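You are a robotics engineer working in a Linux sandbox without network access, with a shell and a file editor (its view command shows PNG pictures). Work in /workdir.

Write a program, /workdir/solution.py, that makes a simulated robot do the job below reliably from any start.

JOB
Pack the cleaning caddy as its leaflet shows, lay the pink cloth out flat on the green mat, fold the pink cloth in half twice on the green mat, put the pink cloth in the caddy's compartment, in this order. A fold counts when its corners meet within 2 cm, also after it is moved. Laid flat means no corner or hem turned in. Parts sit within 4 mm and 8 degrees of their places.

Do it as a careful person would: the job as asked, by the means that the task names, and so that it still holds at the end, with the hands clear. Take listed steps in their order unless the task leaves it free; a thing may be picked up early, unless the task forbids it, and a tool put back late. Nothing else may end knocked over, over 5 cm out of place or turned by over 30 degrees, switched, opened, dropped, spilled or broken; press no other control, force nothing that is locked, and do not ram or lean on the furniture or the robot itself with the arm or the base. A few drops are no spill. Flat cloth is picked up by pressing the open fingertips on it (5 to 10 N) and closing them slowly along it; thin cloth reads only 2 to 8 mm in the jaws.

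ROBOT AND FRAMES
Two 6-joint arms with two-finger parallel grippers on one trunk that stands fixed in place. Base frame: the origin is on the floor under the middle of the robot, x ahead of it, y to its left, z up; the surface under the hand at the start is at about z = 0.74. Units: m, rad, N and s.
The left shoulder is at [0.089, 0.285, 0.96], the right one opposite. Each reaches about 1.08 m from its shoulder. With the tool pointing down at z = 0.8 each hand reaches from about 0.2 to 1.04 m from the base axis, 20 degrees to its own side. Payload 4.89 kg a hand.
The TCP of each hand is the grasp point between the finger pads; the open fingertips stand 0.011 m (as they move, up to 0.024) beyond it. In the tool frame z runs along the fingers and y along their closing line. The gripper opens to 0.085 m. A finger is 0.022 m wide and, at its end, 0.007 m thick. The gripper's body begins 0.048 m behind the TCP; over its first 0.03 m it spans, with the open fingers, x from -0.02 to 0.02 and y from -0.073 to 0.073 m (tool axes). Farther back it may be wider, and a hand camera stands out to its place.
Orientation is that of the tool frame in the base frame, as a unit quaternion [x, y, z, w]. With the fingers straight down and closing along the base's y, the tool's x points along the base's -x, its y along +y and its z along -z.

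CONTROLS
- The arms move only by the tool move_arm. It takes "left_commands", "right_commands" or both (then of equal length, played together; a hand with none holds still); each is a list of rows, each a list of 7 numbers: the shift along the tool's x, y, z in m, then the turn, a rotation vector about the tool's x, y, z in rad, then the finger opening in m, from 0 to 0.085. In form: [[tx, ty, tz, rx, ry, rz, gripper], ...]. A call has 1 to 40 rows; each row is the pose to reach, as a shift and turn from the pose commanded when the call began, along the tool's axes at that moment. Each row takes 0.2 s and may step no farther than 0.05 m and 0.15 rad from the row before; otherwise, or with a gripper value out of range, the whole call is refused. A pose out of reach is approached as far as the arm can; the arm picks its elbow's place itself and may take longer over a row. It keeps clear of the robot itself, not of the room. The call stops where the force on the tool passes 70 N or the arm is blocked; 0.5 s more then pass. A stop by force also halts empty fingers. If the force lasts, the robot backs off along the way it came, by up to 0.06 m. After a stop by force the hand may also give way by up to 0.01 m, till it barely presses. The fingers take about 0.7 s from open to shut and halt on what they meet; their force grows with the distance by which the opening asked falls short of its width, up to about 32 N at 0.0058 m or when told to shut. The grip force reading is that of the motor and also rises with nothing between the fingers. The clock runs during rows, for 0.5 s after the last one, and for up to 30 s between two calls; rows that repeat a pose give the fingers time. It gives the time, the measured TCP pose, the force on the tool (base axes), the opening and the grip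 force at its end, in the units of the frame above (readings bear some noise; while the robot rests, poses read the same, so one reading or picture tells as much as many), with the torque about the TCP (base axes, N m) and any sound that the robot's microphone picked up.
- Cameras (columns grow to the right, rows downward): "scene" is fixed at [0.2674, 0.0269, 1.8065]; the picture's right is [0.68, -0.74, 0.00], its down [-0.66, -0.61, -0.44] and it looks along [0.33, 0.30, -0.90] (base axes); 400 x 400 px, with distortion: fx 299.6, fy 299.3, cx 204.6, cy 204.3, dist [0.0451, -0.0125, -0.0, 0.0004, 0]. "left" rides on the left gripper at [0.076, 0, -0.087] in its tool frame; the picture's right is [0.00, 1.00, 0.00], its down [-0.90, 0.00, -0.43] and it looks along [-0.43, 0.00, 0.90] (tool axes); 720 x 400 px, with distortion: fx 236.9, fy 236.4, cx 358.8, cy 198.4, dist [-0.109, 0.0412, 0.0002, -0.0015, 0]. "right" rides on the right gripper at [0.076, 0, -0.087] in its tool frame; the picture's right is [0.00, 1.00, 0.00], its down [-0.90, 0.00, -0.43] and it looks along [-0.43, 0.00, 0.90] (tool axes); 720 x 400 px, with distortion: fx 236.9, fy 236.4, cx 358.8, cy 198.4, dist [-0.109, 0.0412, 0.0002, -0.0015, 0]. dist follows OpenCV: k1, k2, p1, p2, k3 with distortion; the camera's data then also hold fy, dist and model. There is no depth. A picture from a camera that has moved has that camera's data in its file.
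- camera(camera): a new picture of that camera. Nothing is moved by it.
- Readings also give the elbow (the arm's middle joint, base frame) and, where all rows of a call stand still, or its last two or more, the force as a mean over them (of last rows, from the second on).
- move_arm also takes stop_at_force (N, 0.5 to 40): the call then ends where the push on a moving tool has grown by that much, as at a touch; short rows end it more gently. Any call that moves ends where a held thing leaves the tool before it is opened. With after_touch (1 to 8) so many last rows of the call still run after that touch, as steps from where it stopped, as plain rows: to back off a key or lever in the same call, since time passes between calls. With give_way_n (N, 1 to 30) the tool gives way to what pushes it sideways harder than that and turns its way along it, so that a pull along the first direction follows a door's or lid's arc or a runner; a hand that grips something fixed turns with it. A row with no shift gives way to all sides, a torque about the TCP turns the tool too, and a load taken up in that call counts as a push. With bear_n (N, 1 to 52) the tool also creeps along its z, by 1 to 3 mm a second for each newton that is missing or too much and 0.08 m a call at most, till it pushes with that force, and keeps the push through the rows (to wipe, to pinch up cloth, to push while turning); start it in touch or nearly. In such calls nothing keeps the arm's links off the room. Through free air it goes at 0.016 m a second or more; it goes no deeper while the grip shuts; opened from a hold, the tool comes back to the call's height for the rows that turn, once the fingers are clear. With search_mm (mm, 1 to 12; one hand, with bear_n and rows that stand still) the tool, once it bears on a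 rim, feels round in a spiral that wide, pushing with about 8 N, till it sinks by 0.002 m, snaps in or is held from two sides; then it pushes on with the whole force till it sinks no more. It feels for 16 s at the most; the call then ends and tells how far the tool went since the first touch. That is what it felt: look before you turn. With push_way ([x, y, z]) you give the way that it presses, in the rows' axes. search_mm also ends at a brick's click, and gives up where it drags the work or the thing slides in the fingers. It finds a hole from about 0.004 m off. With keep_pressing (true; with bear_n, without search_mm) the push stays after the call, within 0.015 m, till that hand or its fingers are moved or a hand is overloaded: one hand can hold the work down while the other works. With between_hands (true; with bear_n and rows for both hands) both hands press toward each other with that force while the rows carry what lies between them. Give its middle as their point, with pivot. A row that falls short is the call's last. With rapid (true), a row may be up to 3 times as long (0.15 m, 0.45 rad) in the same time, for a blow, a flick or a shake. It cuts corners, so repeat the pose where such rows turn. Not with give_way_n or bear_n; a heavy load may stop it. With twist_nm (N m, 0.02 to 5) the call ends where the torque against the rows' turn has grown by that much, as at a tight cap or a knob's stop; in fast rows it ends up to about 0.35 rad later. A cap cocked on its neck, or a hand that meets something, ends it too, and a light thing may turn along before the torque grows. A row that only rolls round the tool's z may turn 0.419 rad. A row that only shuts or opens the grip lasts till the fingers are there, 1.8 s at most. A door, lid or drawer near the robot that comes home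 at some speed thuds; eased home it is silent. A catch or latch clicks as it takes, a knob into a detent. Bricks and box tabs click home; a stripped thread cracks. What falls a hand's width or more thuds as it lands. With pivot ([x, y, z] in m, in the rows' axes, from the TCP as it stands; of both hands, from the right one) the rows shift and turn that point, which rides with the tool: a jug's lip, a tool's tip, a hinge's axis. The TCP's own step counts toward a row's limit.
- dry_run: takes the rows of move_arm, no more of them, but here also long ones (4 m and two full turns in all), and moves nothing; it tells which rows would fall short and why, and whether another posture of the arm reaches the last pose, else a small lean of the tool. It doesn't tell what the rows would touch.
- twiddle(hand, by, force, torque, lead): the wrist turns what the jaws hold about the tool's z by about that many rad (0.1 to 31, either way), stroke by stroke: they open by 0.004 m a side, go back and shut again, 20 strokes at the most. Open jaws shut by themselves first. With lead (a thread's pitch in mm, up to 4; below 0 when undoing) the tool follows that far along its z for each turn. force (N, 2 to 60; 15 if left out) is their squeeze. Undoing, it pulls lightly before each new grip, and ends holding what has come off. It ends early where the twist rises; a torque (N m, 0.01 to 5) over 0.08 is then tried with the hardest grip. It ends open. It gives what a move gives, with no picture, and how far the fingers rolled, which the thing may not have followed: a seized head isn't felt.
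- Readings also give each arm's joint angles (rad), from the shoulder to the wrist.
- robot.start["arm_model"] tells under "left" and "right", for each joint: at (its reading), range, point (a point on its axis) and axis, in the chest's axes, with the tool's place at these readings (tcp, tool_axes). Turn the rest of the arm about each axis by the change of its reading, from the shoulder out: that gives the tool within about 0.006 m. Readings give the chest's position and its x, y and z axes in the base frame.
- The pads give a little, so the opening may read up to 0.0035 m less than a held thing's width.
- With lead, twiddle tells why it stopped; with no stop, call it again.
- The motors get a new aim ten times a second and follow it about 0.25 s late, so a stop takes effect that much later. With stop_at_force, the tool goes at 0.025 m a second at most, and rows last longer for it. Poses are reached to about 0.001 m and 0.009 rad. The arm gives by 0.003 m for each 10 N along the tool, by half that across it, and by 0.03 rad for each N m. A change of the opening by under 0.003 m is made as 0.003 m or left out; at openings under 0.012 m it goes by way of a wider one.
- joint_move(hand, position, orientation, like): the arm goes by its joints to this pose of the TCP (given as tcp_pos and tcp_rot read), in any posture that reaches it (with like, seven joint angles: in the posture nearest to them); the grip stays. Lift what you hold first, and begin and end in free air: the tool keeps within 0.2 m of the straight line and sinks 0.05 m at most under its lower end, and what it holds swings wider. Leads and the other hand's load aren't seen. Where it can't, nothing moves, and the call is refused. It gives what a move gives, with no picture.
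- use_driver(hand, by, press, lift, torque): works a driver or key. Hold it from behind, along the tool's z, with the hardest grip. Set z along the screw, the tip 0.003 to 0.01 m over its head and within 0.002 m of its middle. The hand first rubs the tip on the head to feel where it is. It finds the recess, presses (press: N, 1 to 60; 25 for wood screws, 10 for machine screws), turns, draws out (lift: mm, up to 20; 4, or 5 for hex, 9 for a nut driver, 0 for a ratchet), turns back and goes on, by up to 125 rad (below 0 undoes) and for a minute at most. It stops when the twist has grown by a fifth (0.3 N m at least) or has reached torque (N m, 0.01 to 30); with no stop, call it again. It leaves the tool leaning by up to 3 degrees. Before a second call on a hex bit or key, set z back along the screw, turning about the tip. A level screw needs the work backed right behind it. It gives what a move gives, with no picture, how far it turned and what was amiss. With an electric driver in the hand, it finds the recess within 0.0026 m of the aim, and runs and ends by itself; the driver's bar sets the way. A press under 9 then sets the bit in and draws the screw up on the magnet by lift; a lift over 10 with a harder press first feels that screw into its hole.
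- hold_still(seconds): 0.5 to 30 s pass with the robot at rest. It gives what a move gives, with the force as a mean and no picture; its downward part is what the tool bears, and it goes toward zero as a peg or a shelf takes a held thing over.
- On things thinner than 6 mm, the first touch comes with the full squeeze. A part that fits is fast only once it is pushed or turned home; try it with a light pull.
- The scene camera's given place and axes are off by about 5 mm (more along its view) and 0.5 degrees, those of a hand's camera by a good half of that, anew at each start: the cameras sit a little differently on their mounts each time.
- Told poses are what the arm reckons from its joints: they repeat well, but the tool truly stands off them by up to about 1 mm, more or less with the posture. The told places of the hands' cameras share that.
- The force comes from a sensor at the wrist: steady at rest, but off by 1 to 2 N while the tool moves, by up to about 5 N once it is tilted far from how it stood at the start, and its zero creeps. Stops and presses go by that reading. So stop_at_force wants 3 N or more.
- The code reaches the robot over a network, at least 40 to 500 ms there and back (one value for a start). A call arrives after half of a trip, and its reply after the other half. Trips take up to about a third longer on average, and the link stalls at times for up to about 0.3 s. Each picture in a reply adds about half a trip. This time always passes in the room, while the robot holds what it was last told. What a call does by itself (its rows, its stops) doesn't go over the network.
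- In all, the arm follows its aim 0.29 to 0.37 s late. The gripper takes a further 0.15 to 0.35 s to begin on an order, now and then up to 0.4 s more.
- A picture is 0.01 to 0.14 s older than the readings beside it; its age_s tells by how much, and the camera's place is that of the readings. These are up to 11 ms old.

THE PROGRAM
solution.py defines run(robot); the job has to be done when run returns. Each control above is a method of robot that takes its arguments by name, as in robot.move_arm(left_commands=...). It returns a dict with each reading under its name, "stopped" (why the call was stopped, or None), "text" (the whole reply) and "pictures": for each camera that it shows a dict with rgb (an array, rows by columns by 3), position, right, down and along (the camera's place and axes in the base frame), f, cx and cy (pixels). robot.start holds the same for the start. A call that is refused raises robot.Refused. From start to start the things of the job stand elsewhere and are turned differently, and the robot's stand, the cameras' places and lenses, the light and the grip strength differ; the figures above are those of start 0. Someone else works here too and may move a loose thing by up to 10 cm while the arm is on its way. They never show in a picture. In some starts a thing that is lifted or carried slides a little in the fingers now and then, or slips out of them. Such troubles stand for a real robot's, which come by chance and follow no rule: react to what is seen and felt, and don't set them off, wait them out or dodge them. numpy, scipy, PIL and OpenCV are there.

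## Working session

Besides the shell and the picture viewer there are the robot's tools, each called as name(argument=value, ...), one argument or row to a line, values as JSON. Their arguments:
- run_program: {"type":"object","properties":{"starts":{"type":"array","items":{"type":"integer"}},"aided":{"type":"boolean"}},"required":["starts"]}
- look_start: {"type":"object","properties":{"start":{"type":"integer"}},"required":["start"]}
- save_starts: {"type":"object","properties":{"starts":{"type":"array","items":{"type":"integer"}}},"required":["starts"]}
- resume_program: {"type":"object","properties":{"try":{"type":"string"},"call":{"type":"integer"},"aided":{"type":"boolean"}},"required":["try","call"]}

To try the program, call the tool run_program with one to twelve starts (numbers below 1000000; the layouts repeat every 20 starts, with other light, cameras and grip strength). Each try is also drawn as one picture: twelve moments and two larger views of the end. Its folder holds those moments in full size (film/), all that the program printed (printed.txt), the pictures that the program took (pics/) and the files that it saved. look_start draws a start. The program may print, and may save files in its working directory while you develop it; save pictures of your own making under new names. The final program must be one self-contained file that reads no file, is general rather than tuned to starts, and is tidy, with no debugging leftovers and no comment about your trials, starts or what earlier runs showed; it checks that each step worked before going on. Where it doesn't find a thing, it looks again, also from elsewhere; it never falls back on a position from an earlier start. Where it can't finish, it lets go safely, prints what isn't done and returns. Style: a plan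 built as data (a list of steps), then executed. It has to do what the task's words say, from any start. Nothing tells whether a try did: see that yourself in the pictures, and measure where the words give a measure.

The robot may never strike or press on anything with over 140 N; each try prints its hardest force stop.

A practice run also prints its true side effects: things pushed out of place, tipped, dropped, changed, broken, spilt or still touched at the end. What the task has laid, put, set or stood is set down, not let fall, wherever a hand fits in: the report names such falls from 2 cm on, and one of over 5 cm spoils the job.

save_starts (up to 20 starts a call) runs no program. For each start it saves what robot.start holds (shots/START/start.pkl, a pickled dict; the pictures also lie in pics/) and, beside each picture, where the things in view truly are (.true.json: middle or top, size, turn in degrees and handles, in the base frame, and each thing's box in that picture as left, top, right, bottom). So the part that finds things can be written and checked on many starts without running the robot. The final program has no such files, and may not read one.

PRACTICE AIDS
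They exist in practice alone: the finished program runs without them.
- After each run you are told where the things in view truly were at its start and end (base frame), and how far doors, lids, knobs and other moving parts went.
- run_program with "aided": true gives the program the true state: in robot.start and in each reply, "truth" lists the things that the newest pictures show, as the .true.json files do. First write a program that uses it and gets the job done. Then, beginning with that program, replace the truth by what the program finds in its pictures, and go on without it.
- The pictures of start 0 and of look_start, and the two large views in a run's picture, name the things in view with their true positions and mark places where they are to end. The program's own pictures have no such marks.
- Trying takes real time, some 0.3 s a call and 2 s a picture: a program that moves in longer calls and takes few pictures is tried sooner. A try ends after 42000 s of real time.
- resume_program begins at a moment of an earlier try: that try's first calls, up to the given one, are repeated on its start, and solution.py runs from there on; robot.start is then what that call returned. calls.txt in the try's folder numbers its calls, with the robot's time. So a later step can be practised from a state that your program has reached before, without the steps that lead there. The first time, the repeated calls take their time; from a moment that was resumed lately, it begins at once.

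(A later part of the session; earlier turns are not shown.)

```bash
cd /workdir/dev; cat h_outline.py; sed -n 1,270p i_cloth.py
```

```text
# ---------------------------------------------------------------- seeing the cloth

CLOTH = 0.294
DIAGONAL = 0.41
CLOTH_PAINT = (332, 20, 0.25)
Tip = namedtuple('Tip', 'xy out angle')


def cloth_mask(view, points):
    red, green = view.colour[..., 0], view.colour[..., 1]
    near = cv2.dilate((view.paint(*CLOTH_PAINT) * view.clear > 0.5).astype(np.uint8), np.ones((5, 5)))
    return ndimage.binary_opening(view.sample((red - green) / (red + green) * near, points) > 0.12, iterations=2)


class Outline:
    """The cloth's outline at some height, as points 2 mm apart, counter-clockwise."""

    def __init__(self, view, grid, mask, z):
        line = ndimage.gaussian_filter1d(grid.outline(mask), 1.5, axis=0, mode='wrap')
        line = np.r_[line, line[:1]]
        run = np.r_[0, np.cumsum(np.linalg.norm(np.diff(line, axis=0), axis=1))]
        self.line = np.stack([np.interp(np.arange(0, run[-1], 0.002), run, column) for column in line.T], 1)
        moments = cv2.moments((1000 * self.line).astype(np.float32))
        self.area = moments['m00'] / 1e6
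        self.middle = np.array([moments['m10'], moments['m01']]) / moments['m00'] / 1000
        beyond = self.line + 0.008 * np.array([unit(p - self.middle) for p in self.line])
        self.whole = view.sample(view.clear, np.c_[beyond, np.full(len(beyond), z)][None]).min() > 0.5

    def tips(self):
        """The outline's convex bends, and points along its plain stretches: where each points, and what angle it encloses."""
        def step(count):
            return np.roll(self.line, -count, 0)

        def enclosed(ahead, behind):
            return np.arctan2(cross2(ahead, behind), (ahead * behind).sum(1)) % (2 * np.pi)

        bend = enclosed(step(10) - self.line, step(-10) - self.line)
        ahead, behind = step(19) - step(3), step(-19) - step(-3)
        angle = enclosed(ahead, behind)
        peaks = (bend == ndimage.minimum_filter1d(bend, 17, mode='wrap')) & (bend < np.radians(152)) & (angle < np.radians(155))
        plain = ~ndimage.maximum_filter1d(peaks, 29, mode='wrap') & (np.arange(len(peaks)) % 12 == 0) & (angle < np.radians(195))
        return [Tip(self.line[i], heading(angle_of(ahead[i]) + angle[i] / 2 + np.pi), angle[i]) for i in np.flatnonzero(peaks | plain)]

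    def frame(self):
        """The corners of the four-sided figure that fits the outline, and how far the two stray from each other."""
        corners = cv2.boxPoints(cv2.minAreaRect((1000 * self.line).astype(np.float32))).astype(float) / 1000
        if cross2(corners[1] - corners[0], corners[2] - corners[1]) < 0:
            corners = corners[::-1]
        for _ in range(2):
            borders = np.linspace(corners, np.roll(corners, -1, 0), 60)
            side = np.linalg.norm(self.line[:, None, None] - borders, axis=-1).min(1).argmin(1)
            if np.bincount(side, minlength=4).min() < 8:
                return corners, np.inf
            lines = [cv2.fitLine((1000 * self.line[side == k][3:-3]).astype(np.float32), cv2.DIST_HUBER, 0, 0.01, 0.01).reshape(2, 2)
                     for k in range(4)]
            corners = np.array([p + d * cross2(q - p, e) / (cross2(d, e) + 1e-9)
                                for (d, p), (e, q) in zip(lines[-1:] + lines, lines)], float) / 1000
        borders = np.linspace(corners, np.roll(corners, -1, 0), 100).reshape(-1, 2)
        gaps = np.linalg.norm(self.line[:, None] - borders, axis=-1)
        return corners, max(gaps.min(0).max(), gaps.min(1).max())

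    def corners(self):
        """The outermost points toward the frame's corners."""
        frame, _ = self.frame()
        return self.line[np.argmax(self.line @ (frame - np.roll(frame, 2, 0)).T, axis=0)]

    def nearest(self, xy):
        return self.line[np.argmin(np.linalg.norm(self.line - xy, axis=1))]


def spot_cloth(view, z=MAT_Z + 0.003):
    grid = Grid(view.on_level(view.centre, z)[0], 0.42, 0.001)
    mask = cloth_mask(view, grid.points(z))
    if mask.sum() * grid.cell ** 2 < 0.005:
        return None
    return Outline(view, grid, mask, z)


def free_width(view, front, left):
    """Where the free stretch of mat that begins at `left` ends on the right."""
    grid = Grid((front + 0.19, left - 0.38), np.array([0.17, 0.18]), 0.002)
    points = grid.points(MAT_Z)
    free = (view.sample(view.paint(146, 28, 0.13), points) > 0.5) | ndimage.binary_dilation(cloth_mask(view, points), iterations=8)
    taken = ndimage.binary_opening(~free & (view.sample(view.clear, points) > 0.9), iterations=2).any(0)
    return np.max(grid.xy[0, taken, 1], initial=grid.low[1])


# ---------------------------------------------------------------- handling the cloth

Spot = namedtuple('Spot', 'xy out flip opening lean', defaults=[0.0])
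Spot.yaw = property(lambda spot: wrap(angle_of(spot.out) + spot.flip))
Spot.turn = property(lambda spot: Rot.from_rotvec(spot.lean * np.cross(UP, at(spot.out, 0))) * down(spot.yaw))
Release = namedtuple('Release', 'xy belief')

# The last stations of a laying: the hand comes down backward, so that the held tip lands outward.
LANDING = ((-0.016, 0.024, 0),) * 2 + ((0, 0.005, 0),)

# Then the fingers, bearing on the cloth, open its ridge and take up the slack: their opening, and how far they have drawn.
SMOOTHING = [(0, 0)] * 3 + [(opening, 0) for opening in np.arange(0.012, 0.045, 0.004)] + [(0.044, drawn) for drawn in (0, 0.008, 0.016, 0.024, 0.024)]


class Zone:
    """The free part of the mat, in which the cloth is worked."""

    def __init__(self, front, back, right, left):
        self.front, self.back, self.right, self.left = front, back, right, left
        self.middle = np.array([front + 0.18, (right + left) / 2])


def tip_pose(rig, hand, tip, turn, opening=0.0):
    """The way point that has the fingertips at `tip`, with the tool leaned outward as far as the reach needs."""
    out = unit(at(tip[:2] - rig.arms[hand].points[0, :2], 0))
    turns = Rot.from_rotvec(np.arange(0, 0.9, 0.06)[:, None] * np.cross(out, UP)) * turn
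    positions = tip - turns.apply(UP) * tip_reach(opening)
    best = int(np.argmax(rig.arms[hand].solve(positions + 0.008 * out, turns)[1]))
    return positions[best], turns[best], opening


def tip_of(rig, hand):
    return rig.position(hand) + rig.turn(hand).apply(UP) * tip_reach(rig.width(hand))


def leeway(bench, ways, out_of_reach=-1.0, transit=True):
    """The least gap, to the room or between the arms, along these ways and, with `transit`, on the way to them."""
    rig = bench.rig
    count = len(next(iter(ways.values())))
    ways = {hand: ways.get(hand, [(rig.position(hand), None, None)] * count) for hand in HANDS}
    first = 1 if transit else len(rig.trace({hand: way[:1] for hand, way in ways.items()}, step=0.04, spin=0.2)['left']) - 1
    balls, gaps = [], []
    for hand, way in rig.trace(ways, step=0.04, spin=0.2).items():
        centres, radii, reached = body_balls(rig, hand, np.array([p for p, _, _ in way[first:]]),
                                             Rot.concatenate([r for _, r, _ in way[first:]]), 0.04)
        balls.append((centres, radii + 0.024 * (np.arange(-len(radii), 0) == WRIST_BALL)))
        gaps.append(min(bench.room.clearance(centres, radii).min() + 0.008, np.inf if reached.all() else out_of_reach))
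    (left, left_radii), (right, right_radii) = balls
    return min(*gaps, (np.linalg.norm(left[:, :, None] - right[:, None], axis=-1) - left_radii[:, None] - right_radii).min())


def wrist_allows(hand, *yaws):
    return all(-2.9 < SIDE[hand] * yaw < 2.45 for yaw in yaws)


def aside(bench, hand):
    """Where a hand waits, out of the other's way and view."""
    zone = bench.zone
    return at((min(zone.front - 0.04, 0.42), zone.left + 0.22 if hand == 'left' else zone.right - 0.1), 1.06), down(), OPEN


def raised(rig, hand, z=0.9):
    """The way point over the hand: away from the other hand if that is near, and drawn in as far as the reach needs."""
    apart = at(rig.position(hand) - rig.position(OTHER[hand]), 0)
    above = at(rig.position(hand), max(rig.position(hand)[2], z)) + unit(apart) * max(0.11 - np.linalg.norm(apart) / 2, 0)
    places = above + np.arange(0, 0.1, 0.02)[:, None] * unit(at(rig.arms[hand].points[0] - above, 0))
    return places[np.argmax(rig.arms[hand].solve(places, rig.turn(hand))[1])], None, None


def part_hands(bench, ways):
    """Raises both hands and leads them along these ways: at once, one after the other, or by way of their waiting places."""
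    rig = bench.rig
    up = {hand: raised(rig, hand, 0.87) for hand in HANDS}
    detours = [dict(left=[], right=[])] + [{first: ways[first][:1], OTHER[first]: [up[OTHER[first]]]} for first in HANDS]
    detours += [{first: [aside(bench, first)] * 2, second: [up[second], aside(bench, second)]} for first, second in OTHER.items()]
    options = []
    for detour in detours:
        option = {hand: [up[hand]] + detour[hand] + ways[hand] for hand in HANDS}
        options.append((leeway(bench, option, 0.0) - 0.001 * len(options), option))
        if options[-1][0] > 0.002:
            break
    log('   part', [round(float(o[0]), 3) for o in options])
    stopped = rig.follow(max(options, key=lambda option: option[0])[1])
    if stopped:
        raise Trouble(stopped)


def see_cloth(bench, above=None, height=0.3, z=MAT_Z + 0.003, yaw=0.0):
    """The cloth's whole outline: from straight `above` a point if one is given, else from over the zone."""
    rig, zone = bench.rig, bench.zone
    eyes = [] if above is None else [(above, height, down(yaw, -0.15))]
    eyes += [(zone.middle + shift, 0.46, down()) for shift in ((-0.07, 0), (0.05, 0), (-0.15, 0), (-0.07, 0.22), (-0.07, -0.15))]
    for xy, rise, turn in eyes:
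        tcp = at(xy, MAT_Z + rise) - turn.apply(CAMERA)
        part_hands(bench, {'left': [tip_pose(rig, 'left', tcp + turn.apply(UP) * tip_reach(OPEN), turn, OPEN)], 'right': [aside(bench, 'right')]})
        bench.view = bench.look()
        outline = spot_cloth(bench.view, z)
        record(bench, outline)
        if outline and outline.whole:
            return outline
    raise Trouble('the cloth is not to be seen whole')


def find_zone(bench):
    """Measures the free stretch of mat beside the caddy."""
    front, left = bench.corner[0], bench.caddy.place(Caddy.HALF * [[-1, -1], [1, -1]])[:, 1].min()
    back = min(bench.room.boards_x, front + 0.41)
    bench.zone = Zone(front, back, left - 0.46, left)
    see_cloth(bench)
    bench.zone = Zone(front, back, np.clip(free_width(bench.view, front, left), left - 0.5, left - 0.36), left)
    log('zone', vars(bench.zone))


def pinch_ways(bench, spots):
    """Way points down to just over the cloth; a hand that has no spot goes aside."""
    ways = {hand: [aside(bench, hand)] * 3 for hand in HANDS}
    for hand, spot in spots.items():
        ways[hand] = [(at(spot.xy - [back, 0], MAT_Z + rise + 0.011 * spot.lean) - spot.turn.apply(UP) * tip_reach(spot.opening), spot.turn, spot.opening)
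                      for back, rise in ((0.03, 0.1), (0, 0.04), (0, 0.007))]
    return ways


def holding(rig, hands=HANDS, least=0.0012):
    return [hand for hand in hands if rig.grip[hand] == 0 and least < rig.width(hand) < 0.016]


def let_go(rig, hands, opening=0.04):
    rig.fingers(hands, [opening])
    rig.follow({hand: [(rig.position(hand) - 0.07 * rig.turn(hand).apply(UP), None, None)] for hand in hands})


def lift_off(rig, hands):
    rig.follow({hand: [(rig.position(hand) + rise * UP, None, None) for rise in (0.002, 0.005, 0.025)] for hand in hands})


def pinch(bench, spots, force=7, least=0.00215):
    """Pinches the cloth up at these spots; a hand that gets no firm hold tries again a little farther in."""
    rig, empty = bench.rig, dict(spots)
    bench.spots = spots
    stopped = rig.follow(pinch_ways(bench, spots))
    for attempt in range(4):
        if stopped:
            break
        rig.send({hand: [[0, 0, 0, 0, 0, 0, opening] for opening in [spot.opening] * 2 + list(np.linspace(spot.opening, 0.012, 4)) + [0, 0]]
                  for hand, spot in empty.items()}, bear_n=force)
        note_pinch(bench, empty, attempt)
        empty = {hand: spot._replace(xy=spot.xy - 0.004 * spot.out, opening=spot.opening + 0.005)
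                 for hand, spot in empty.items() if not holding(rig, [hand], least)}
        if not empty:
            return
        rig.fingers(list(empty), [0.015])
        rig.follow({hand: [(rig.position(hand) + 0.025 * UP, None, None)] for hand in empty})
        stopped = rig.follow({hand: pinch_ways(bench, empty)[hand][1:] for hand in empty}, rest=2)
    let_go(rig, list(spots))
    raise Trouble('the fingers have missed the cloth')


def carry(rig, ways, **options):
    """Moves the hands that hold the cloth, and checks that they still hold it."""
    stopped = rig.follow(ways, **options)
    if len(holding(rig, ways)) < len(ways):
        raise Trouble('the cloth has slipped from the fingers')
    if stopped and 'stop_at_force' not in options:
        raise Trouble(stopped)


def laying_way(rig, hand, end, way, turn, stations):
    """Way points along `way` to `end`; each station tells how far back and how high the fingertips are, and how the tool leans."""
    axis = np.cross(UP, at(way, 0))
    return [tip_pose(rig, hand, at(end - back * way, MAT_Z + rise), Rot.from_rotvec(lean * axis) * turn)
            for back, rise, lean in stations]


def dragging(length, run):
    """Stations that sweep the lower end of a cloth, hanging `length` low, back along the mat and draw the rest out after it."""
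    return (run, length + 0.025, 0), (run - 0.1, length - 0.035, 0), *LANDING


def trail(bench, hand):
    """Lets the cloth hang from the hand that holds it and trails it out across the zone. Returns where it was let go."""
    rig, zone, plans = bench.rig, bench.zone, []
    ends = np.array([[zone.front + 0.07, zone.left], [zone.back - 0.05, zone.right + 0.08]])
    here, yaw_now = tip_of(rig, hand), yaw_of(rig.turn(hand))
    for start, end in (ends, ends[::-1]):
        yaw = wrap(angle_of(end - start) + bench.spots[hand].flip)
        way = [tip_pose(rig, hand, at(here + share * (at(zone.middle, 0) - here), max(here[2], MAT_Z + rise)),
                        down(yaw_now + share * (yaw - yaw_now))) for share, rise in ((0, 0.05), (0.9, 0.37))]
        way += laying_way(rig, hand, end, unit(end - start), down(yaw), dragging(0.375, np.linalg.norm(end - start)))
        gap = leeway(bench, {hand: way, OTHER[hand]: [aside(bench, OTHER[hand])] * len(way)})
        plans.append((min(gap, 0.005) + wrist_allows(hand, yaw) - 0.001 * abs(yaw - yaw_now), way, end))
    _, way, end = max(plans, key=lambda plan: plan[0])
    log('   lanes', [round(p[0], 4) for p in plans])
    carry(rig, {hand: way[:3]}, step=0.04, rest=5)
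    note_hang(bench, [hand])
    carry(rig, {hand: way[3:]}, step=0.03)
    show(bench, 'laid')
    let_go(rig, [hand])
    return {hand: end}


def lay_down(bench):
    """Frees the hands after a mishap; what one still holds of the cloth is trailed out. Returns where that was let go."""
    rig = bench.rig
    kept = holding(rig)[:1]
    free = [hand for hand in HANDS if hand not in kept]
    rig.fingers(free, [0.04])
    rig.follow({hand: [raised(rig, hand), aside(bench, hand)] for hand in free})
    try:
        return trail(bench, *kept) if kept else {}
    except Trouble:
        let_go(rig, kept)
        return {}


# ---------------------------------------------------------------- laying the cloth flat

def spot_at(tip, flip, toward):
    """Where and how to pinch the cloth at a tip of its outline.

    A square corner is pinched so that the ridge runs along the weave, beside the hem that leads more nearly `toward` a point.
    """
    if not np.radians(68) < tip.angle < np.radians(112):
        return Spot(tip.xy - np.interp(np.degrees(tip.angle), [50, 140], [0.026, 0.02]) * tip.out, tip.out, flip, 0.04)
    side = np.copysign(1, cross2(toward - tip.xy, tip.out))
    hem = angle_of(-tip.out) + side * tip.angle / 2
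    along = TRIAL['along'] + max(0.035 / np.tan(tip.angle), -0.003)
    return Spot(tip.xy + along * heading(hem) + TRIAL['inward'] * heading(hem - side * np.pi / 2), -heading(hem), flip, TRIAL['span'])


def plan_pick(bench, tip):
    """The spot at which one hand can best pinch the cloth by this tip, or None."""
    plans = []
    for hand, flip in itertools.product(HANDS, (0, np.pi)):
        spots = {hand: spot_at(tip, flip, bench.zone.middle)}
        if wrist_allows(hand, spots[hand].yaw):
            gap = leeway(bench, pinch_ways(bench, spots))
            if gap > 0:
                plans.append((min(gap, 0.01) - 0.002 * abs(spots[hand].yaw), spots))
    return max(plans, key=lambda plan: plan[0])[1:] if plans else None


def pick_and_trail(bench, spots):
    pinch(bench, spots)
    return trail(bench, *spots)


def plan_spread(bench, outline, first, second, turn_over):
    """How both hands can lift the cloth by these two tips and turn it to face the robot, or None."""
    rig, zone, plans = bench.rig, bench.zone, []
    for tips in (dict(zip(HANDS, pair)) for pair in ((first, second), (second, first))):
        places = {hand: spot_at(tips[hand], 0, tips[OTHER[hand]].xy).xy for hand in HANDS}
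        chord, middle = places['left'] - places['right'], (places['left'] + places['right']) / 2
        swing, span = wrap(np.pi / 2 - angle_of(chord)), max(np.linalg.norm(chord) - 0.03, 0.17)
        face = np.sign(cross2(chord, outline.middle - middle))
        way = -face if turn_over else face
        if abs(swing) > 2.0:
            continue
        for flips in itertools.product((0, np.pi), repeat=2):
            spots = {hand: spot_at(tips[hand], flip, tips[OTHER[hand]].xy) for hand, flip in zip(HANDS, flips)}
            yaws = {hand: spots[hand].yaw + swing + wrap(SIDE[hand] * (2 - face) * np.pi / 4 - angle_of(tips[hand].out) - swing)
                    for hand in HANDS}
            if not all(wrist_allows(hand, spots[hand].yaw, yaws[hand]) for hand in HANDS):
                continue
            ways, lift = pinch_ways(bench, spots), {hand: [] for hand in HANDS}
            for hand, (share, rise) in itertools.product(HANDS, ((0, 0.05), (0.25, 0.15), (0.6, 0.26), (1, 0.33))):
                xy = (middle + share * (zone.middle - [0.03 * way, 0] - middle)
                      + SIDE[hand] * heading(angle_of(chord) + share * swing) * (span + (0.02 if not share else 0)) / 2)
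                lift[hand].append(tip_pose(rig, hand, at(xy, MAT_Z + rise), down(spots[hand].yaw + share * (yaws[hand] - spots[hand].yaw))))
```

```bash
cd /workdir/dev; sed -n 270,540p i_cloth.py
```

```text
                lift[hand].append(tip_pose(rig, hand, at(xy, MAT_Z + rise), down(spots[hand].yaw + share * (yaws[hand] - spots[hand].yaw))))
            gap = leeway(bench, {hand: ways[hand] + lift[hand] for hand in HANDS})
            if gap > 0:
                effort = abs(swing) - 2 * face + 0.5 * sum(abs(spots[hand].yaw) + abs(yaws[hand]) for hand in HANDS)
                plans.append((min(gap, 0.01) - 0.002 * effort, spots, lift, yaws, way))
    return max(plans, key=lambda plan: plan[0])[1:] if plans else None


def spread(bench, spots, lift, yaws, way):
    """Holds the cloth up taut between both hands and draws it out on the mat. Returns where it was let go.

    Going forward it is drawn up over the bench's front edge, which turns out whatever is tucked under.
    """
    rig, zone = bench.rig, bench.zone
    pinch(bench, spots)
    carry(rig, lift, step=0.04)
    carry(rig, {hand: [(np.array([x, zone.middle[1] + SIDE[hand] * 0.185, z]), None, None)]
                for hand in HANDS for x, _, z in [rig.position(hand)]}, step=0.0025, stop_at_force=4)
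    span = np.linalg.norm(tip_of(rig, 'left') - tip_of(rig, 'right'))
    log('   span %.3f way %d' % (span, way))
    if span > 0.35:
        raise Trouble('the hands hold opposite corners')
    if way > 0:
        end, stations = zone.front + 0.245, ((0.315, 0.27, 0), (0.315, 0.11, 0), (0.21, 0.06, 0), *LANDING)
    else:
        end = zone.front + 0.09
        stations = dragging(np.interp(span, [0.27, 0.3], [0.25, 0.235]), zone.back + 0.04 - end)
    ends, ahead = {hand: np.array([end, zone.middle[1] + SIDE[hand] * (span / 2 - 0.003)]) for hand in HANDS}, np.array([way, 0])
    lay = {hand: laying_way(rig, hand, ends[hand], ahead, down(yaws[hand]), stations) for hand in HANDS}
    log('   lay leeway %.4f' % leeway(bench, lay))
    carry(rig, {hand: lay[hand][:1] for hand in HANDS}, step=0.025, rest=5)
    note_hang(bench, spots); film(bench, 'hang')
    carry(rig, {hand: lay[hand][1:] for hand in HANDS}, step=0.03)
    show(bench, 'laid'); film(bench, 'laid')
    rig.follow({hand: [tip_pose(rig, hand, at(ends[hand] + (opening / 2 + drawn) * ahead, MAT_Z + 0.005), down(yaws[hand]), opening)
                       for opening, drawn in SMOOTHING] for hand in HANDS}, bear_n=4)
    film(bench, 'smoothed')
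    lift_off(rig, HANDS)
    return {hand: xy + 0.05 * ahead for hand, xy in ends.items()}


def plan_shove(bench, outline):
    """How one hand can press on the middle of a cloth that lies off the middle of the zone, or None."""
    if np.linalg.norm(outline.middle - bench.zone.middle) > 0.06:
        return plan_pick(bench, Tip(outline.middle + [0.01, 0], heading(0), np.pi))
    return None


def shove(bench, spots):
    """Slides the cloth to the middle of the zone under the fingertips."""
    rig, (hand,) = bench.rig, spots
    ways = pinch_ways(bench, spots)
    rig.follow({each: way[:2] for each, way in ways.items()})
    rig.go(hand, ways[hand][2][0] - 0.006 * UP, step=0.005, stop_at_force=3)
    rig.go(hand, at(bench.zone.middle - [0.03, 0], rig.position(hand)[2]), step=0.02, bear_n=5)
    let_go(rig, [hand])
    return {}


def short_lines(outline):
    """The lines of the weave, along the hems and midway between them, that fall short: their ends and what they lack."""
    frame, _ = outline.frame()
    lines = []
    for a, b, c, d in (frame, np.roll(frame, 1, 0)):
        ends = [np.array([outline.nearest(a + share * (d - a)), outline.nearest(b + share * (c - b))]) for share in (0.5, 0.11, 0.89)]
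        lacks = [CLOTH - np.linalg.norm(first - second) for first, second in ends]
        lines += [line for line, least in zip(zip(ends, lacks), [0.004] + [max(lacks[0], 0) + 0.004] * 2) if line[1] > least]
    return lines


def cut_corners(outline):
    """The corners that are turned in: where the outline ends there, the direction out and the depth that is missing."""
    frame, _ = outline.frame()
    outs = [unit(corner - outline.middle) for corner in frame]
    depths = [((corner - outline.line) @ out).min() for corner, out in zip(frame, outs)]
    log('   corner depths', (1000 * np.array(depths)).round(1))
    return [(corner - depth * out, out, depth) for corner, out, depth in zip(frame, outs, depths) if depth > TRIAL['cut']]


def stroke(bench, ends, lack):
    """Draws the rucks out of a line of the cloth, under the fingers of both hands; the tools lean apart if they need room."""
    rig, out, plans = bench.rig, unit(ends[0] - ends[1]), []
    for lean, yaw, sides in itertools.product((0.0, 0.35), (0.0, 1.57), ((1, -1), (-1, 1))):
        ways, drawn = {}, {}
        for hand, side in zip(HANDS, sides):
            turn = Rot.from_euler('x', -SIDE[hand] * lean) * down(-SIDE[hand] * yaw)
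            poses = [tip_pose(rig, hand, at(ends.mean(0) + side * out * length / 2, MAT_Z + rise), turn, 0.016) for length, rise in
                     [(CLOTH - lack - 0.075, rise) for rise in (0.09, 0.04, 0.009 + 0.02 * lean)] + [(CLOTH - 0.061, 0.009 + 0.02 * lean)]]
            ways[hand], drawn[hand] = poses[:3], poses[2:3] * 4 + poses[3:] * 2
        gap = min(leeway(bench, {hand: ways[hand] + drawn[hand] for hand in HANDS}, transit=False), 0.012)
        plans.append((gap - 0.004 * lean - 0.001 * abs(yaw - 1.57 * abs(out[0])), ways, drawn))
    gap, ways, drawn = max(plans, key=lambda plan: plan[0])
    log('   stroke lack %.3f gap %.3f' % (lack, gap), ends.round(3).tolist())
    if gap > 0:
        part_hands(bench, ways)
        rig.follow(drawn, step=0.008, bear_n=4)
        lift_off(rig, HANDS)
        show(bench, 'stroked')


def pinned_way(pin, out, yaw, openings, slope):
    """Way points down to `pin` and, from the fourth on, through these openings, while the finger that is farther in stays there.

    The other finger stands out along `out`, lower by slope(opening) for each unit of the way.
    """
    poses = []
    for rise, opening in [(0.1, openings[0]), (0.04, openings[0])] + [(0.009, w) for w in (openings[0], *openings)]:
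        turn = Rot.from_rotvec(slope(opening) * np.cross(UP, at(out, 0))) * down(yaw)
        poses.append((at(pin + out * opening / 2, MAT_Z + rise) - turn.apply(UP) * tip_reach(opening), turn, opening))
    return poses


def work_pinned(bench, ways, force, last):
    """Takes the hands down these pinned ways, bearing on the cloth, and ends with the `last` opening."""
    part_hands(bench, {hand: ways[hand][:3] if hand in ways else [aside(bench, hand)] * 3 for hand in HANDS})
    film(bench, 'over', ways)
    bench.rig.follow({hand: way[3:4] * 4 + [pose for pose in way[4:] for _ in range(2)] + [(*way[-1][:2], last)] * 2
                      for hand, way in ways.items()}, bear_n=force)
    show(bench, 'worked'); film(bench, 'worked', ways)


def brush(bench, edge, out, depth):
    """Turns out what lies turned in on top at this edge: one finger pins the cloth while the other sweeps outward."""
    openings, plans = np.arange(0.012, min(1.7 * depth + 0.045, 0.08), 0.005), []
    for hand, side in itertools.product(HANDS, (1, -1)):
        yaw = wrap(angle_of(out) + side * np.pi / 2)
        way = pinned_way(edge - out * (depth + 0.028), out, yaw, openings, lambda opening: -0.02)
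        if wrist_allows(hand, yaw):
            gap = leeway(bench, {hand: way, OTHER[hand]: [aside(bench, OTHER[hand])] * len(way)}, transit=False)
            plans.append((min(gap, 0.005) - 0.001 * abs(yaw), {hand: way}))
    gap, ways = max(plans, key=lambda plan: plan[0])
    log('   brush depth %.3f gap %.3f' % (depth, gap), edge.round(3), out.round(2))
    if gap > -0.005:
        work_pinned(bench, ways, 5, openings[-1])
        lift_off(bench.rig, ways)


def touch_up(bench, outline, touches, stubborn):
    """Works on a cloth that is nearly flat without lifting it. Tells whether there was such work.

    Short lines are stroked. Corners that stay turned in are brushed: small ones at once, large ones if they are `stubborn`.
    """
    lines, corners = short_lines(outline), cut_corners(outline)
    large = any(depth > 0.016 for _, _, depth in corners)
    if lines and not large and touches[-1:] != [stroke] and touches.count(stroke) < 2:
        routine, jobs = stroke, lines
    elif corners and (stubborn or not large) and brush not in touches:
        routine, jobs = brush, corners
    elif lines and touches == [stroke] and outline.area > 0.9 * CLOTH ** 2:
        routine, jobs = stroke, lines
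    else:
        return False
    log('   MOVE', routine.__name__, len(jobs))
    for job in jobs:
        routine(bench, *job)
    touches.append(routine)
    return True


def shortfalls(corners):
    """For each corner, by how much its distances to the other three fall short of the flat cloth's."""
    return sum(np.maximum(full - np.linalg.norm(corners - np.roll(corners, k, 0), axis=1), 0) for k, full in ((1, CLOTH), (2, DIAGONAL), (3, CLOTH)))


def flatness(outline):
    """By how much the outline misses that of the flat cloth, at its worst."""
    frame, stray = outline.frame()
    sides = np.linalg.norm(frame - np.roll(frame, 1, 0), axis=1)
    log('   flat? sides', sides.round(3), 'stray %.3f area %.3f' % (stray, outline.area / CLOTH ** 2), shortfalls(outline.corners()).round(3))
    return max(1.25 * stray, np.abs(sides - CLOTH).max(), CLOTH - outline.area / CLOTH)


def corner_beliefs(outline, tips, releases):
    """How surely each tip is one of the cloth's own corners: by its shape, and by how the cloth last hung."""
    places, angles = np.array([tip.xy for tip in tips]), np.degrees([tip.angle for tip in tips])
    beliefs = np.interp(np.linalg.norm(places - outline.middle, axis=1), [0.08, 0.17], [0.4, 0.75])
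    if outline.area > 0.78 * CLOTH ** 2:
        corners = outline.corners()
        lacks = shortfalls(corners)
        distances = np.linalg.norm(places[:, None] - corners, axis=-1)
        beliefs = np.interp(lacks - lacks.min(), [0, 0.08], [0.95, 0.45])[distances.argmin(1)] * np.where(distances.min(1) < 0.025, 1, 0.2)
        for release in releases:
            beliefs[np.linalg.norm(places - release.xy, axis=1) < 0.06] *= 0.6 + 0.4 * release.belief
    elif releases:
        offsets, single = places - releases[0].xy, len(releases) == 1
        drops = np.linalg.norm(offsets, axis=1) if single else np.abs(cross2(unit(releases[1].xy - releases[0].xy), offsets))
        beliefs += np.interp(drops.max() - drops, [0.025, 0.06], [1, 0]) * np.interp(drops, [0.17, 0.24], [0, 1]) * (0.95 - beliefs)
        for release in releases:
            near = np.linalg.norm(places - release.xy, axis=1) < 0.05
            beliefs[near] = np.interp(drops.max(), [0.3, 0.345], [0.2, 0.9]) if single else 0.3 + 0.45 * release.belief
    return beliefs * np.interp(angles, [55, 80, 96, 106, 125, 150], [0.85, 1, 1, 0.5, 0.15, 0])


def spread_worth(outline, first, second, belief, other_belief):
    """The chance of a gain from lifting the cloth by a believed corner and a second point of the outline."""
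    chord, share = second.xy - first.xy, outline.area / CLOTH ** 2
    span = np.linalg.norm(chord)
    longest = outline.line[np.argmax(np.linalg.norm(outline.line - first.xy, axis=1))] - first.xy
    diagonal = unit(longest) if np.linalg.norm(longest) > 0.34 else -first.out
    slant, other_slant = np.degrees(np.arccos(np.clip([unit(chord) @ diagonal, unit(chord) @ second.out], -1, 1)))
    neighbour = (other_belief * np.interp(span, [0.245, 0.278, 0.305, 0.32], [0, 1, 1, 0]) * np.interp(share, [0.45, 0.62], [0.4, 1])
                 * np.interp([slant, other_slant], [15, 33, 57, 75], [0, 1, 1, 0]).prod())
    flank = (np.interp(span, [0.18, 0.25, 0.325, 0.35], [0, 0.55, 0.55, 0]) * np.interp(slant, [5, 16, 35, 55, 70], [0, 0.8, 1, 1, 0])
             * np.interp(np.degrees(second.angle), [140, 175], [1, 0.9]) * np.interp(np.linalg.norm(longest), [0.3, 0.345], [0.4, 1])
             * np.interp(share, [0.6, 0.75], [1, 0.6]) * np.interp(np.linalg.norm(longest - chord), [0.05, 0.09], [0, 1]))
    if 0.42 < share < 0.55 and slant > 40 and np.linalg.norm(longest) > 0.38:
        return 0.0
    backward = abs(angle_of(first.xy + chord / 2 - outline.middle)) > 1.95
    return belief * max(neighbour, flank) * (0.6 if backward and share > 0.78 else 1)


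def next_move(bench, outline, releases, afresh, turn_over):
    """The most promising move that the arms can make: its routine, its plan and the belief in each hand's tip."""
    tips = outline.tips()
    beliefs = corner_beliefs(outline, tips, releases)
    anchor = releases[0].xy if len(releases) == 1 else outline.middle
    remoteness = np.array([np.linalg.norm(tip.xy - anchor) for tip in tips])
    choices = [(0.17 + 0.1 * beliefs[i] - 0.4 * (remoteness.max() - remoteness[i]) - 0.01 * tip.angle, (i,)) for i, tip in enumerate(tips)]
    if not afresh:
        choices += [(spread_worth(outline, tips[i], tips[j], beliefs[i], beliefs[j]), (i, j))
                    for i, j in itertools.permutations(range(len(tips)), 2)]
    for rank, (worth, taken) in enumerate(sorted(choices, reverse=True)):
        chosen = [tips[i] for i in taken]
        plan = plan_pick(bench, *chosen) if len(taken) == 1 else plan_spread(bench, outline, *chosen, turn_over)
        if plan:
            note_choice(bench, tips, beliefs, taken, worth)
            held = {hand: beliefs[min(taken, key=lambda i: np.linalg.norm(tips[i].xy - spot.xy))] for hand, spot in plan[0].items()}
            return (pick_and_trail if len(taken) == 1 else spread), plan, held
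        log('   no way for', taken, round(worth, 2))
        plan = plan_shove(bench, outline) if rank == (6 if outline.area > 0.78 * CLOTH ** 2 else 0) else None
        if plan:
            return shove, plan, {}
    raise Trouble('no part of the cloth is within reach')


def lay_flat(bench):
    """Lifts and lays the cloth till it lies flat: what hangs lowest is a corner, and two neighbouring corners open it.

    A corner that neither hanging nor brushing opens is caught underneath; the cloth is then turned over to bring it on top.
    """
    releases, touches, stubborn, turned = [Release(xy, 0.5) for xy in bench.let_go_at.values()], [], False, False
    idle, best = (4, CLOTH ** 2) if bench.folds and not releases else (0, 0.0)
    bench.folds, bench.let_go_at = 0, {}
    for _ in range(ROUNDS):
        outline = bench.cloth = see_cloth(bench)
        nearly = outline.area > 0.76 * CLOTH ** 2 and outline.frame()[1] < 0.05
        if nearly and outline.area > 0.93 * CLOTH ** 2:
            outline = bench.cloth = see_cloth(bench, outline.middle, 0.3)
        if flatness(outline) < 0.007 + 0.0015 * len(touches):
            return
        if nearly and touch_up(bench, outline, touches, stubborn):
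            continue
        stubborn = nearly and bool(cut_corners(outline))
        turned = stubborn and brush in touches and not turned
        idle = 0 if outline.area > best + 0.004 else idle + 1
        best = max(best, outline.area)
        routine, plan, held = next_move(bench, outline, releases, idle >= (2 if best < 0.7 * CLOTH ** 2 else 6), turned)
        log('   MOVE', routine.__name__ + ' OVER' * bool(turned))
        try:
            places = routine(bench, *plan)
        except Trouble as trouble:
            log('TROUBLE', trouble)
            places = lay_down(bench)
        releases, touches = [Release(xy, 0 if turned else held.get(hand, 0.5)) for hand, xy in places.items()], []
        if len(places) < 2:
            best = 0.0
    raise Trouble('the cloth does not come to lie flat')
```

```bash
cd /workdir/dev; cat f_bench.py g_pack.py
```

```text
# ---------------------------------------------------------------- knowing the bench

PARKED = {'left': (0.42, 0.32, 1.1), 'right': (0.45, -0.3, 1.05)}

# Lookouts: the TCP's shift from the mat's front left corner, its height, yaw and pitch.
LOOKOUTS = (((0.1, -0.28), 1.1, 0.0, 0.1), ((0.12, -0.48), 1.08, 0.0, 0.0), ((0.2, -0.3), 1.06, -1.3, -0.4),
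            ((0.15, -0.45), 1.06, 1.2, 0.0), ((0.05, -0.18), 1.04, -0.4, -0.1))

# Close views of the caddy from all sides, by which the camera is calibrated: the same, from the caddy's middle.
CLOSE_VIEWS = (((0.0, 0.0), 0.9, 0.0, 0.0), ((-0.02, 0.02), 0.9, -1.57, -0.6), ((-0.08, 0.0), 0.92, -2.5, -0.2),
               ((-0.04, -0.02), 0.92, 1.2, 0.1))

# Close views of an item that may have fallen: the same, from its place.
PEEKS = (((0.02, 0.0), 0.9, 0.0, 0.0), ((0.0, -0.11), 0.9, 0.0, 0.0), ((-0.08, 0.0), 0.9, 0.0, 0.25), ((0.0, 0.11), 0.9, 0.0, 0.0),
         ((0.0, -0.02), 0.88, -1.57, -0.65), ((-0.03, -0.08), 0.92, 1.2, 0.1), ((-0.07, -0.05), 0.88, -2.1, -0.6),
         ((0.03, -0.17), 0.9, 0.0, 0.0), ((-0.12, -0.1), 0.94, 0.5, 0.3), ((-0.08, -0.17), 0.9, 0.0, 0.25))


class Bench:
    """What the robot has seen of the bench."""

    def __init__(self, rig):
        self.rig = rig
        self.mount = Rot.identity(), np.zeros(3)
        self.mat_rgb = self.corner = self.room = self.zone = self.view = self.cloth = self.spots = None
        self.packed, self.tried, self.let_go_at, self.folds = set(), set(), {}, 0

    @property
    def caddy(self):
        return self.room.things['caddy']

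    def look(self):
        rig = self.rig
        data = rig.robot.camera(camera='left')['pictures']['left']
        view = View(data, rig.position('left'), rig.turn('left'), rig.width('left'), self.mat_rgb)
        remount(view, *self.mount)
        self.mat_rgb = view.mat_rgb
        return view

    def views(self, origin, lookouts, load=None):
        """Yields a view from each of the lookouts that the left hand can get to."""
        for shift, z, yaw, pitch in lookouts:
            position, turn, opening = at(origin + shift, z), down(yaw, pitch), OPEN if load is None else self.rig.grip['left']
            if room_for(self.rig, self.room, 'left', position, turn, opening, load).min() < -0.002:
                continue
            try:
                travel(self.rig, self.room, 'left', position, turn, opening, load)
            except NoWay:
                continue
            yield self.look()

    def within_reach(self, xy):
        return self.corner[0] - 0.05 < xy[0] < self.room.boards_x + 0.04 and self.corner[1] - 0.82 < xy[1] < self.corner[1] + 0.04

    def note_items(self, view, but=None):
        """Notes the loose items that this view shows and returns their names."""
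        seen = {item.name: spot_item(view, item, self.within_reach) for item in ITEMS if item.name not in self.packed | {but}}
        seen = {name: shape for name, shape in seen.items() if shape is not None}
        self.room.things.update(seen)
        return set(seen)

    def hidden(self, view, name):
        """Whether another item stands between the camera and this one."""
        shape = self.room.things[name]
        sight = np.linspace(view.position, shape.middle, 40)
        return any(self.room.things[item.name].distance(sight).min() < 0.006
                   for item in ITEMS if item.name != name and item.name in self.room.things)

    def note_caddy(self, view, anywhere=False):
        """Notes the caddy's place if this view shows it: near where it was or, in a wide view, anywhere."""
        rough = spot_caddy(view) if anywhere else self.caddy
        caddy = rough and fit_caddy([view], rough)
        if caddy:
            self.room.things['caddy'] = caddy
            self.room.things.update({item.name: self.seat_of(item) for item in ITEMS if item.name in self.packed})
        return bool(caddy)

    def seat_of(self, item):
        return shape_of(item, at(self.caddy.place(item.well), Caddy.FLOOR_Z))

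    def find_caddy(self, load=None):
        if not any(self.note_caddy(view, anywhere=True) for view in self.views(self.corner, LOOKOUTS, load)):
            raise Trouble('the caddy is not to be seen')

    def find_items(self, names):
        missing = set(names)
        for view in self.views(self.corner, LOOKOUTS if missing else ()):
            missing -= self.note_items(view)
            if not missing:
                break
        return missing

    def find_fallen(self, item):
        """Notes the pose of an item that may have fallen over, or into the caddy."""
        self.room.things.pop(item.name, None)
        for view in itertools.chain(self.views(self.corner, LOOKOUTS), self.views(self.caddy.middle, CLOSE_VIEWS)):
            self.note_items(view, but=item.name)
            for near in [xy for _, xy in patches_of(view, item) if self.within_reach(xy)][:2]:
                shape = spot_fallen(list(itertools.islice(self.views(near, PEEKS), 3)), item, near)
                note_fallen(self, item, shape)
                if shape:
                    self.room.things[item.name] = shape
                    return
        raise Trouble('the %s is not to be seen' % item.name)


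def survey(bench):
    """Finds the mat, the caddy and the items, and calibrates the camera on the caddy."""
    rig = bench.rig
    for shift, pitch in (((0, 0, 0), 0.25), ((-0.04, -0.1, 0.06), 0.15), ((0.06, 0.0, 0.08), 0.05)):
        rig.follow({'left': [(np.add(PARKED['left'], shift), down(0, pitch), OPEN)], 'right': [(PARKED['right'], down(), OPEN)]})
        view = bench.look()
        bounds = mat_bounds(view)
        if bounds:
            break
    else:
        raise Trouble('the mat is not to be seen')
    bench.corner = np.array(bounds[:2])
    bench.room = Room(bounds[1] + 0.021, bounds[2] - 0.03)
    bench.note_items(view)
    bench.find_caddy()
    bench.room.boards_x = max(bench.room.boards_x, bench.caddy.middle[0] + Caddy.HALF[0] + 0.01)
    bench.find_items(item.name for item in ITEMS if item.name not in bench.room.things)
    fitted = fit_caddy(list(bench.views(bench.caddy.middle, CLOSE_VIEWS)), bench.caddy, calibrate=True)
    if not fitted:
        raise Trouble('the caddy is not where it was seen')
    bench.room.things['caddy'], bench.mount = fitted


# ---------------------------------------------------------------- packing

Grasp = namedtuple('Grasp', 'position turn goal end_turn opening rise')
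YAWS = np.radians(np.arange(-150, 151, 10))


def holds(item, shape, grip, pitch, depth):
    """The hand's poses (yaws, positions, turns) at the item: pitched against its axis, the fingertips `depth` past it."""
    slant, way = np.arccos(shape.axis[2]), angle_of(shape.axis)
    yaws = YAWS if abs(shape.axis[2]) > 0.98 else wrap(way + np.array([0, np.pi]))
    turns = Rot.from_rotvec(slant * np.cross(UP, at(heading(way), 0))) * Rot.concatenate([down(yaw, pitch) for yaw in yaws])
    return yaws, shape.foot + shape.axis * grip - turns.apply(UP) * (tip_reach(2 * item.radius) - depth), turns


def choose_grasp(bench, item, goal, needed):
    """The grip that leaves the most room, at least the `needed`, both where the item is and at its goal; or None."""
    shape, opening = bench.room.things[item.name], 2 * item.radius + 0.014
    slants = np.arccos([shape.axis[2], goal.axis[2]])
    if slants[1] > 0.9:
        grips, pitches = item.height * np.array([0.5, 0.35, 0.65]), np.outer([1.57, 1.25, 1.9, 0.9, 2.2, 2.4], [1, -1]).ravel()
    elif slants[0] > 0.9:
        grips, pitches = np.subtract(item.grips, 0.02), (0.7, 0.8, 0.95, 0.55, -0.8, -0.95, -1.1)
    else:
        grips, pitches = np.subtract(item.grips, 0.02), (0, -0.2, -0.35, -0.5, -0.65, -0.8, 0.2, 0.35, 0.5)
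    best = (-np.inf, None)
    for grip, pitch in itertools.product(grips, pitches):
        leans = np.abs(slants - abs(pitch))
        if leans.max() > 1.12:
            continue
        depth = min([0.02] + [(item.radius - 0.002 - 0.011 * np.sin(lean)) / np.cos(lean) for lean in leans[slants > 0.9]])
        ends = [holds(item, place, grip + depth * (slants[1] < 0.9), pitch, depth) for place in (shape, goal)]
        gaps = [np.min([room_for(bench.rig, bench.room, 'left', positions + z * UP, turns, width, skip=[item.name])
                        for z in (0, 0.14)], axis=0).clip(max=0.012) for (_, positions, turns), width in zip(ends, (opening, opening - 0.006))]
        (yaws, positions, turns), (end_yaws, _, end_turns) = ends
        score = (np.minimum(gaps[0][:, None], gaps[1]) + 0.3 * (gaps[0][:, None] + gaps[1]) - 0.0006 * np.abs(yaws[:, None] - end_yaws)
                 - 0.0001 * np.abs(end_yaws) - 0.003 * leans[1])
        score[(gaps[0][:, None] < needed) | (gaps[1] < (-0.01 if slants[1] < 0.9 else -0.002))] = -np.inf
        (i, j), rise = np.unravel_index(np.argmax(score), score.shape), (item.height - grip + 0.05 - depth) * UP
        if score[i, j] > best[0]:
            best = score[i, j], Grasp(positions[i], turns[int(i)], goal, end_turns[int(j)], opening, rise)
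        if best[0] > 0.0185:
            break
    return best[1]


def reach_round(bench, item, grasp):
    """Lowers the open fingers round the item. Tells whether they got there and it is seen between them."""
    rig = bench.rig
    rig.go('left', grasp.position + grasp.rise - 0.015 * UP, grasp.turn)
    if not rig.go('left', grasp.position, grasp.turn, step=0.005, stop_at_force=8):
        view = bench.look()
        log('   between', round(agreement(view, item, bench.room.things[item.name]), 2))
        if bench.hidden(view, item.name) or agreement(view, item, bench.room.things[item.name]) > 0.5:
            return True
    rig.go('left', grasp.position + grasp.rise, grasp.turn, step=0.025)
    return False


def approach(bench, item):
    """Brings the open fingers round the standing item, following it if it has been moved, and returns the grasp."""
    things = bench.room.things
    for _ in range(3):
        if item.name not in things and bench.find_items([item.name]):
            break
        grasp, planned = choose_grasp(bench, item, bench.seat_of(item), -0.01), things[item.name].foot
        if grasp is None:
            break
        travel(bench.rig, bench.room, 'left', grasp.position + grasp.rise, grasp.turn, grasp.opening)
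        if item.name not in bench.note_items(bench.look()):
            del things[item.name]
            continue
        shift = things[item.name].foot - planned
        grasp = grasp._replace(position=grasp.position + shift)
        if np.linalg.norm(shift) < 0.007 and reach_round(bench, item, grasp):
            return grasp
    raise Trouble('could not get the fingers round the %s' % item.name)


class Held:
    """An item in the left hand."""

    def __init__(self, rig, item, shape):
        self.rig, self.item, self.width = rig, item, rig.width('left')
        to_tool = rig.turn('left').inv()
        self.foot = to_tool.apply(shape.foot - rig.position('left')) * [1, 0, 1]
        heights = np.linspace(0.6 * item.radius, item.height - item.radius, 4)
        self.balls = self.foot + heights[:, None] * to_tool.apply(shape.axis), np.full(4, item.radius)

    def foot_z(self):
        return (self.rig.position('left') + self.rig.turn('left').apply(self.foot))[2]

    def tcp_for(self, xy, z, turn):
        return at(xy, z) - turn.apply(self.foot)

    def check(self):
        if abs(self.rig.width('left') - self.width) > 0.0035:
            raise Trouble('the %s has slipped from the fingers' % self.item.name)


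def push_into_well(bench, held, turn):
    """Lowers the item into its well, feeling for it where it meets the rim. Tells whether it went home."""
    rig, aim = bench.rig, bench.caddy.place(held.item.well)
    for attempt in range(4):
        rig.go('left', held.tcp_for(aim, Caddy.RIM_Z + 0.008, turn), turn, step=0.02)
        free = rig.force('left')
        if attempt == 3:
            rig.fingers(['left'], [rig.grip['left']] * 3, bear_n=12, search_mm=9, push_way=turn.inv().apply(-UP).tolist())
        else:
            rig.go('left', held.tcp_for(aim, Caddy.FLOOR_Z - 0.003, turn), turn, step=0.004, stop_at_force=8)
        if held.foot_z() > Caddy.FLOOR_Z + 0.003:
            rig.go('left', rig.position('left') - 0.003 * UP, rest=2)
            if (rig.force('left') - free)[2] < 3:
                rig.go('left', rig.position('left') - (held.foot_z() - Caddy.FLOOR_Z + 0.003) * UP, step=0.004, stop_at_force=10)
        held.check()
        if held.foot_z() < Caddy.FLOOR_Z + 0.01:
            return True
        aim = aim + 0.0015 * unit((rig.force('left') - free)[:2])
    return False


def take(bench, item, grasp):
    """Grips the item that is between the fingers and lifts it."""
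    rig, stood = bench.rig, bench.room.things.pop(item.name)
    rig.fingers(['left'], [2 * item.radius - 0.007])
    if abs(rig.width('left') - 2 * item.radius + 0.002) > (0.005 if stood.axis[2] > 0.9 else 0.0065):
        rig.fingers(['left'], [grasp.opening])
        rig.go('left', grasp.position + grasp.rise, step=0.025)
        raise Trouble('the fingers have missed the %s' % item.name)
    held = Held(rig, item, stood)
    rig.go('left', grasp.position + 0.05 * UP, step=0.025)
    note_lifted(bench, item, held, grasp)
    held.check()
    return held


def put_in_well(bench, item, grasp):
    """Takes the item that is between the fingers, carries it to its well and pushes it home."""
    rig, room, held = bench.rig, bench.room, take(bench, item, grasp)

    def hover(z):
        position = held.tcp_for(bench.caddy.place(item.well), z, grasp.end_turn)
        travel(rig, room, 'left', position, grasp.end_turn, load=held.balls)
        held.check()

    hover(MAT_Z + 0.14)
    if not bench.note_caddy(bench.look()):
        if not any(bench.note_caddy(view) for view in bench.views(bench.caddy.middle, [((-0.03, 0.0), 1.0, 0.0, 0.0)], held.balls)):
            bench.find_caddy(held.balls)
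        hover(MAT_Z + 0.14)
    seated = push_into_well(bench, held, grasp.end_turn)
    if not seated:
        rig.go('left', rig.position('left') + 0.05 * UP, step=0.025)
        travel(rig, room, 'left', grasp.position + 0.03 * UP, grasp.turn, load=held.balls)
        rig.go('left', grasp.position - 0.004 * UP, step=0.004, stop_at_force=4)
    rig.fingers(['left'], [grasp.opening - 0.006])
    rig.go('left', rig.position('left') + grasp.rise, step=0.025)
    if not seated:
        raise Trouble('the %s does not go into its well' % item.name)
    seat = bench.seat_of(item)
    fit, shape = refit(bench.look(), item, seat, 0.002)
    log('   seated check', item.name, round(fit, 2), ((shape.foot - seat.foot) * 1000).round(1))
    if fit < 0.4 or np.linalg.norm(shape.foot - seat.foot) > 0.012:
        raise Trouble('the %s is not seen in its well' % item.name)


def resting_places(bench, item):
    """The item lying in the middle of the empty compartment, the handiest way round first."""
    middle = at(bench.caddy.place(Caddy.COMPARTMENT), Caddy.FLOOR_Z + item.radius)
    return [shape_of(item, middle - axis * item.height / 2, axis) for axis in (at(heading(angle), 0) for angle in (-2.4, -0.8, 2.4))]


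def lay_ready(bench, item, grasp):
    """Takes the item that is between the fingers and lays it down where it can be gripped for its well."""
    rig, held = bench.rig, take(bench, item, grasp)
    position = held.tcp_for(grasp.goal.foot, grasp.goal.foot[2], grasp.end_turn)
    travel(rig, bench.room, 'left', position + 0.05 * UP, grasp.end_turn, load=held.balls)
    held.check()
    rig.go('left', position - 0.004 * UP, step=0.005, stop_at_force=4)
    rig.fingers(['left'], [grasp.opening])
    rig.go('left', position + 0.08 * UP, step=0.025)


def rake(bench, item):
    """Rolls a lying item out from where the fingers cannot get round it."""
    rig, room, shape, plans = bench.rig, bench.room, bench.room.things[item.name], []
    across = unit(np.cross(UP, shape.axis))

    def freedom(way):
        path = shape.middle + np.linspace(0.01, 0.05, 5)[:, None] * way
        gaps = [thing.distance(path).min() for name, thing in room.things.items() if name != item.name]
        return min(*gaps, path[:, 0].min() - bench.corner[0], 0.8 * item.radius) - 0.003 * way[1]

    way = max((across, -across), key=freedom)
    yaws = wrap(angle_of(shape.axis) + np.arange(4) * np.pi / 2)
    turns = Rot.concatenate([Rot.from_rotvec(lean * at(heading(angle), 0)) * down(yaw)
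                             for lean, angle in ((0, 0), (0.4, 0), (0.4, -0.8), (0.7, 0), (0.7, -0.8)) for yaw in yaws])
    for behind, along in itertools.product(np.linspace(item.radius + 0.009, 0, 5), (0, -0.25, 0.25)):
        tip = shape.middle + along * item.height * shape.axis - behind * way + UP * np.sqrt(max(item.radius ** 2 - max(behind - 0.007, 0) ** 2, 0))
        positions = tip - turns.apply(UP) * tip_reach(0)
        gaps = np.min([room_for(rig, room, 'left', positions + shift, turns, 0.0, skip=[item.name])
                       for shift in (0.06 * UP, 0, 0.04 * way)], axis=0)
        scores = 10 * np.minimum(gaps + 0.003, 0) + behind - 0.01 * abs(along) - 0.0002 * np.arange(len(gaps))
        plans.append((scores.max(), positions[np.argmax(scores)], turns[int(np.argmax(scores))], behind))
    score, position, turn, behind = max(plans, key=lambda plan: plan[0])
    log('   RAKE', round(score, 3), round(behind, 4), way.round(2))
    if score < -0.06:
        raise Trouble('no room to get at the %s' % item.name)
    travel(rig, room, 'left', position + 0.06 * UP, turn, 0.0)
    rig.go('left', position + 0.015 * UP, step=0.02)
    rig.go('left', position - 0.004 * UP, step=0.003, stop_at_force=3)
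    rig.go('left', rig.position('left') + (0.018 + behind) * way, step=0.003, stop_at_force=10)
    rig.go('left', rig.position('left') + 0.07 * UP, step=0.025)


def retrieve(bench, item):
    """Packs an item that may have fallen anywhere, even into its well; it is first moved if it lies badly for that."""
    for _ in range(6):
        bench.find_caddy()
        bench.find_fallen(item)
        shape, seat = bench.room.things[item.name], bench.seat_of(item)
        if shape.axis[2] > 0.97 and np.linalg.norm(shape.foot - seat.foot) < 0.006:
            return
        needed = -0.01 if shape.axis[2] > 0.97 else -0.002
        grasp = next(filter(None, (choose_grasp(bench, item, goal, needed) for goal in [seat] + resting_places(bench, item))), None)
        log('   RETRIEVE', 'rake' if not grasp else 'direct' if grasp.goal is seat else 'relay')
        if grasp:
            travel(bench.rig, bench.room, 'left', grasp.position + grasp.rise, grasp.turn, grasp.opening)
        if grasp and reach_round(bench, item, grasp):
            if grasp.goal is seat:
                return put_in_well(bench, item, grasp)
            lay_ready(bench, item, grasp)
        elif abs(shape.axis[2]) < 0.9:
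            rake(bench, item)
    raise Trouble('the %s cannot be gripped for its well' % item.name)


def pack(bench, item):
    if item.name not in bench.tried:
        bench.tried.add(item.name)
        put_in_well(bench, item, approach(bench, item))
    else:
        retrieve(bench, item)
    bench.packed.add(item.name)
    bench.room.things[item.name] = bench.seat_of(item)
```

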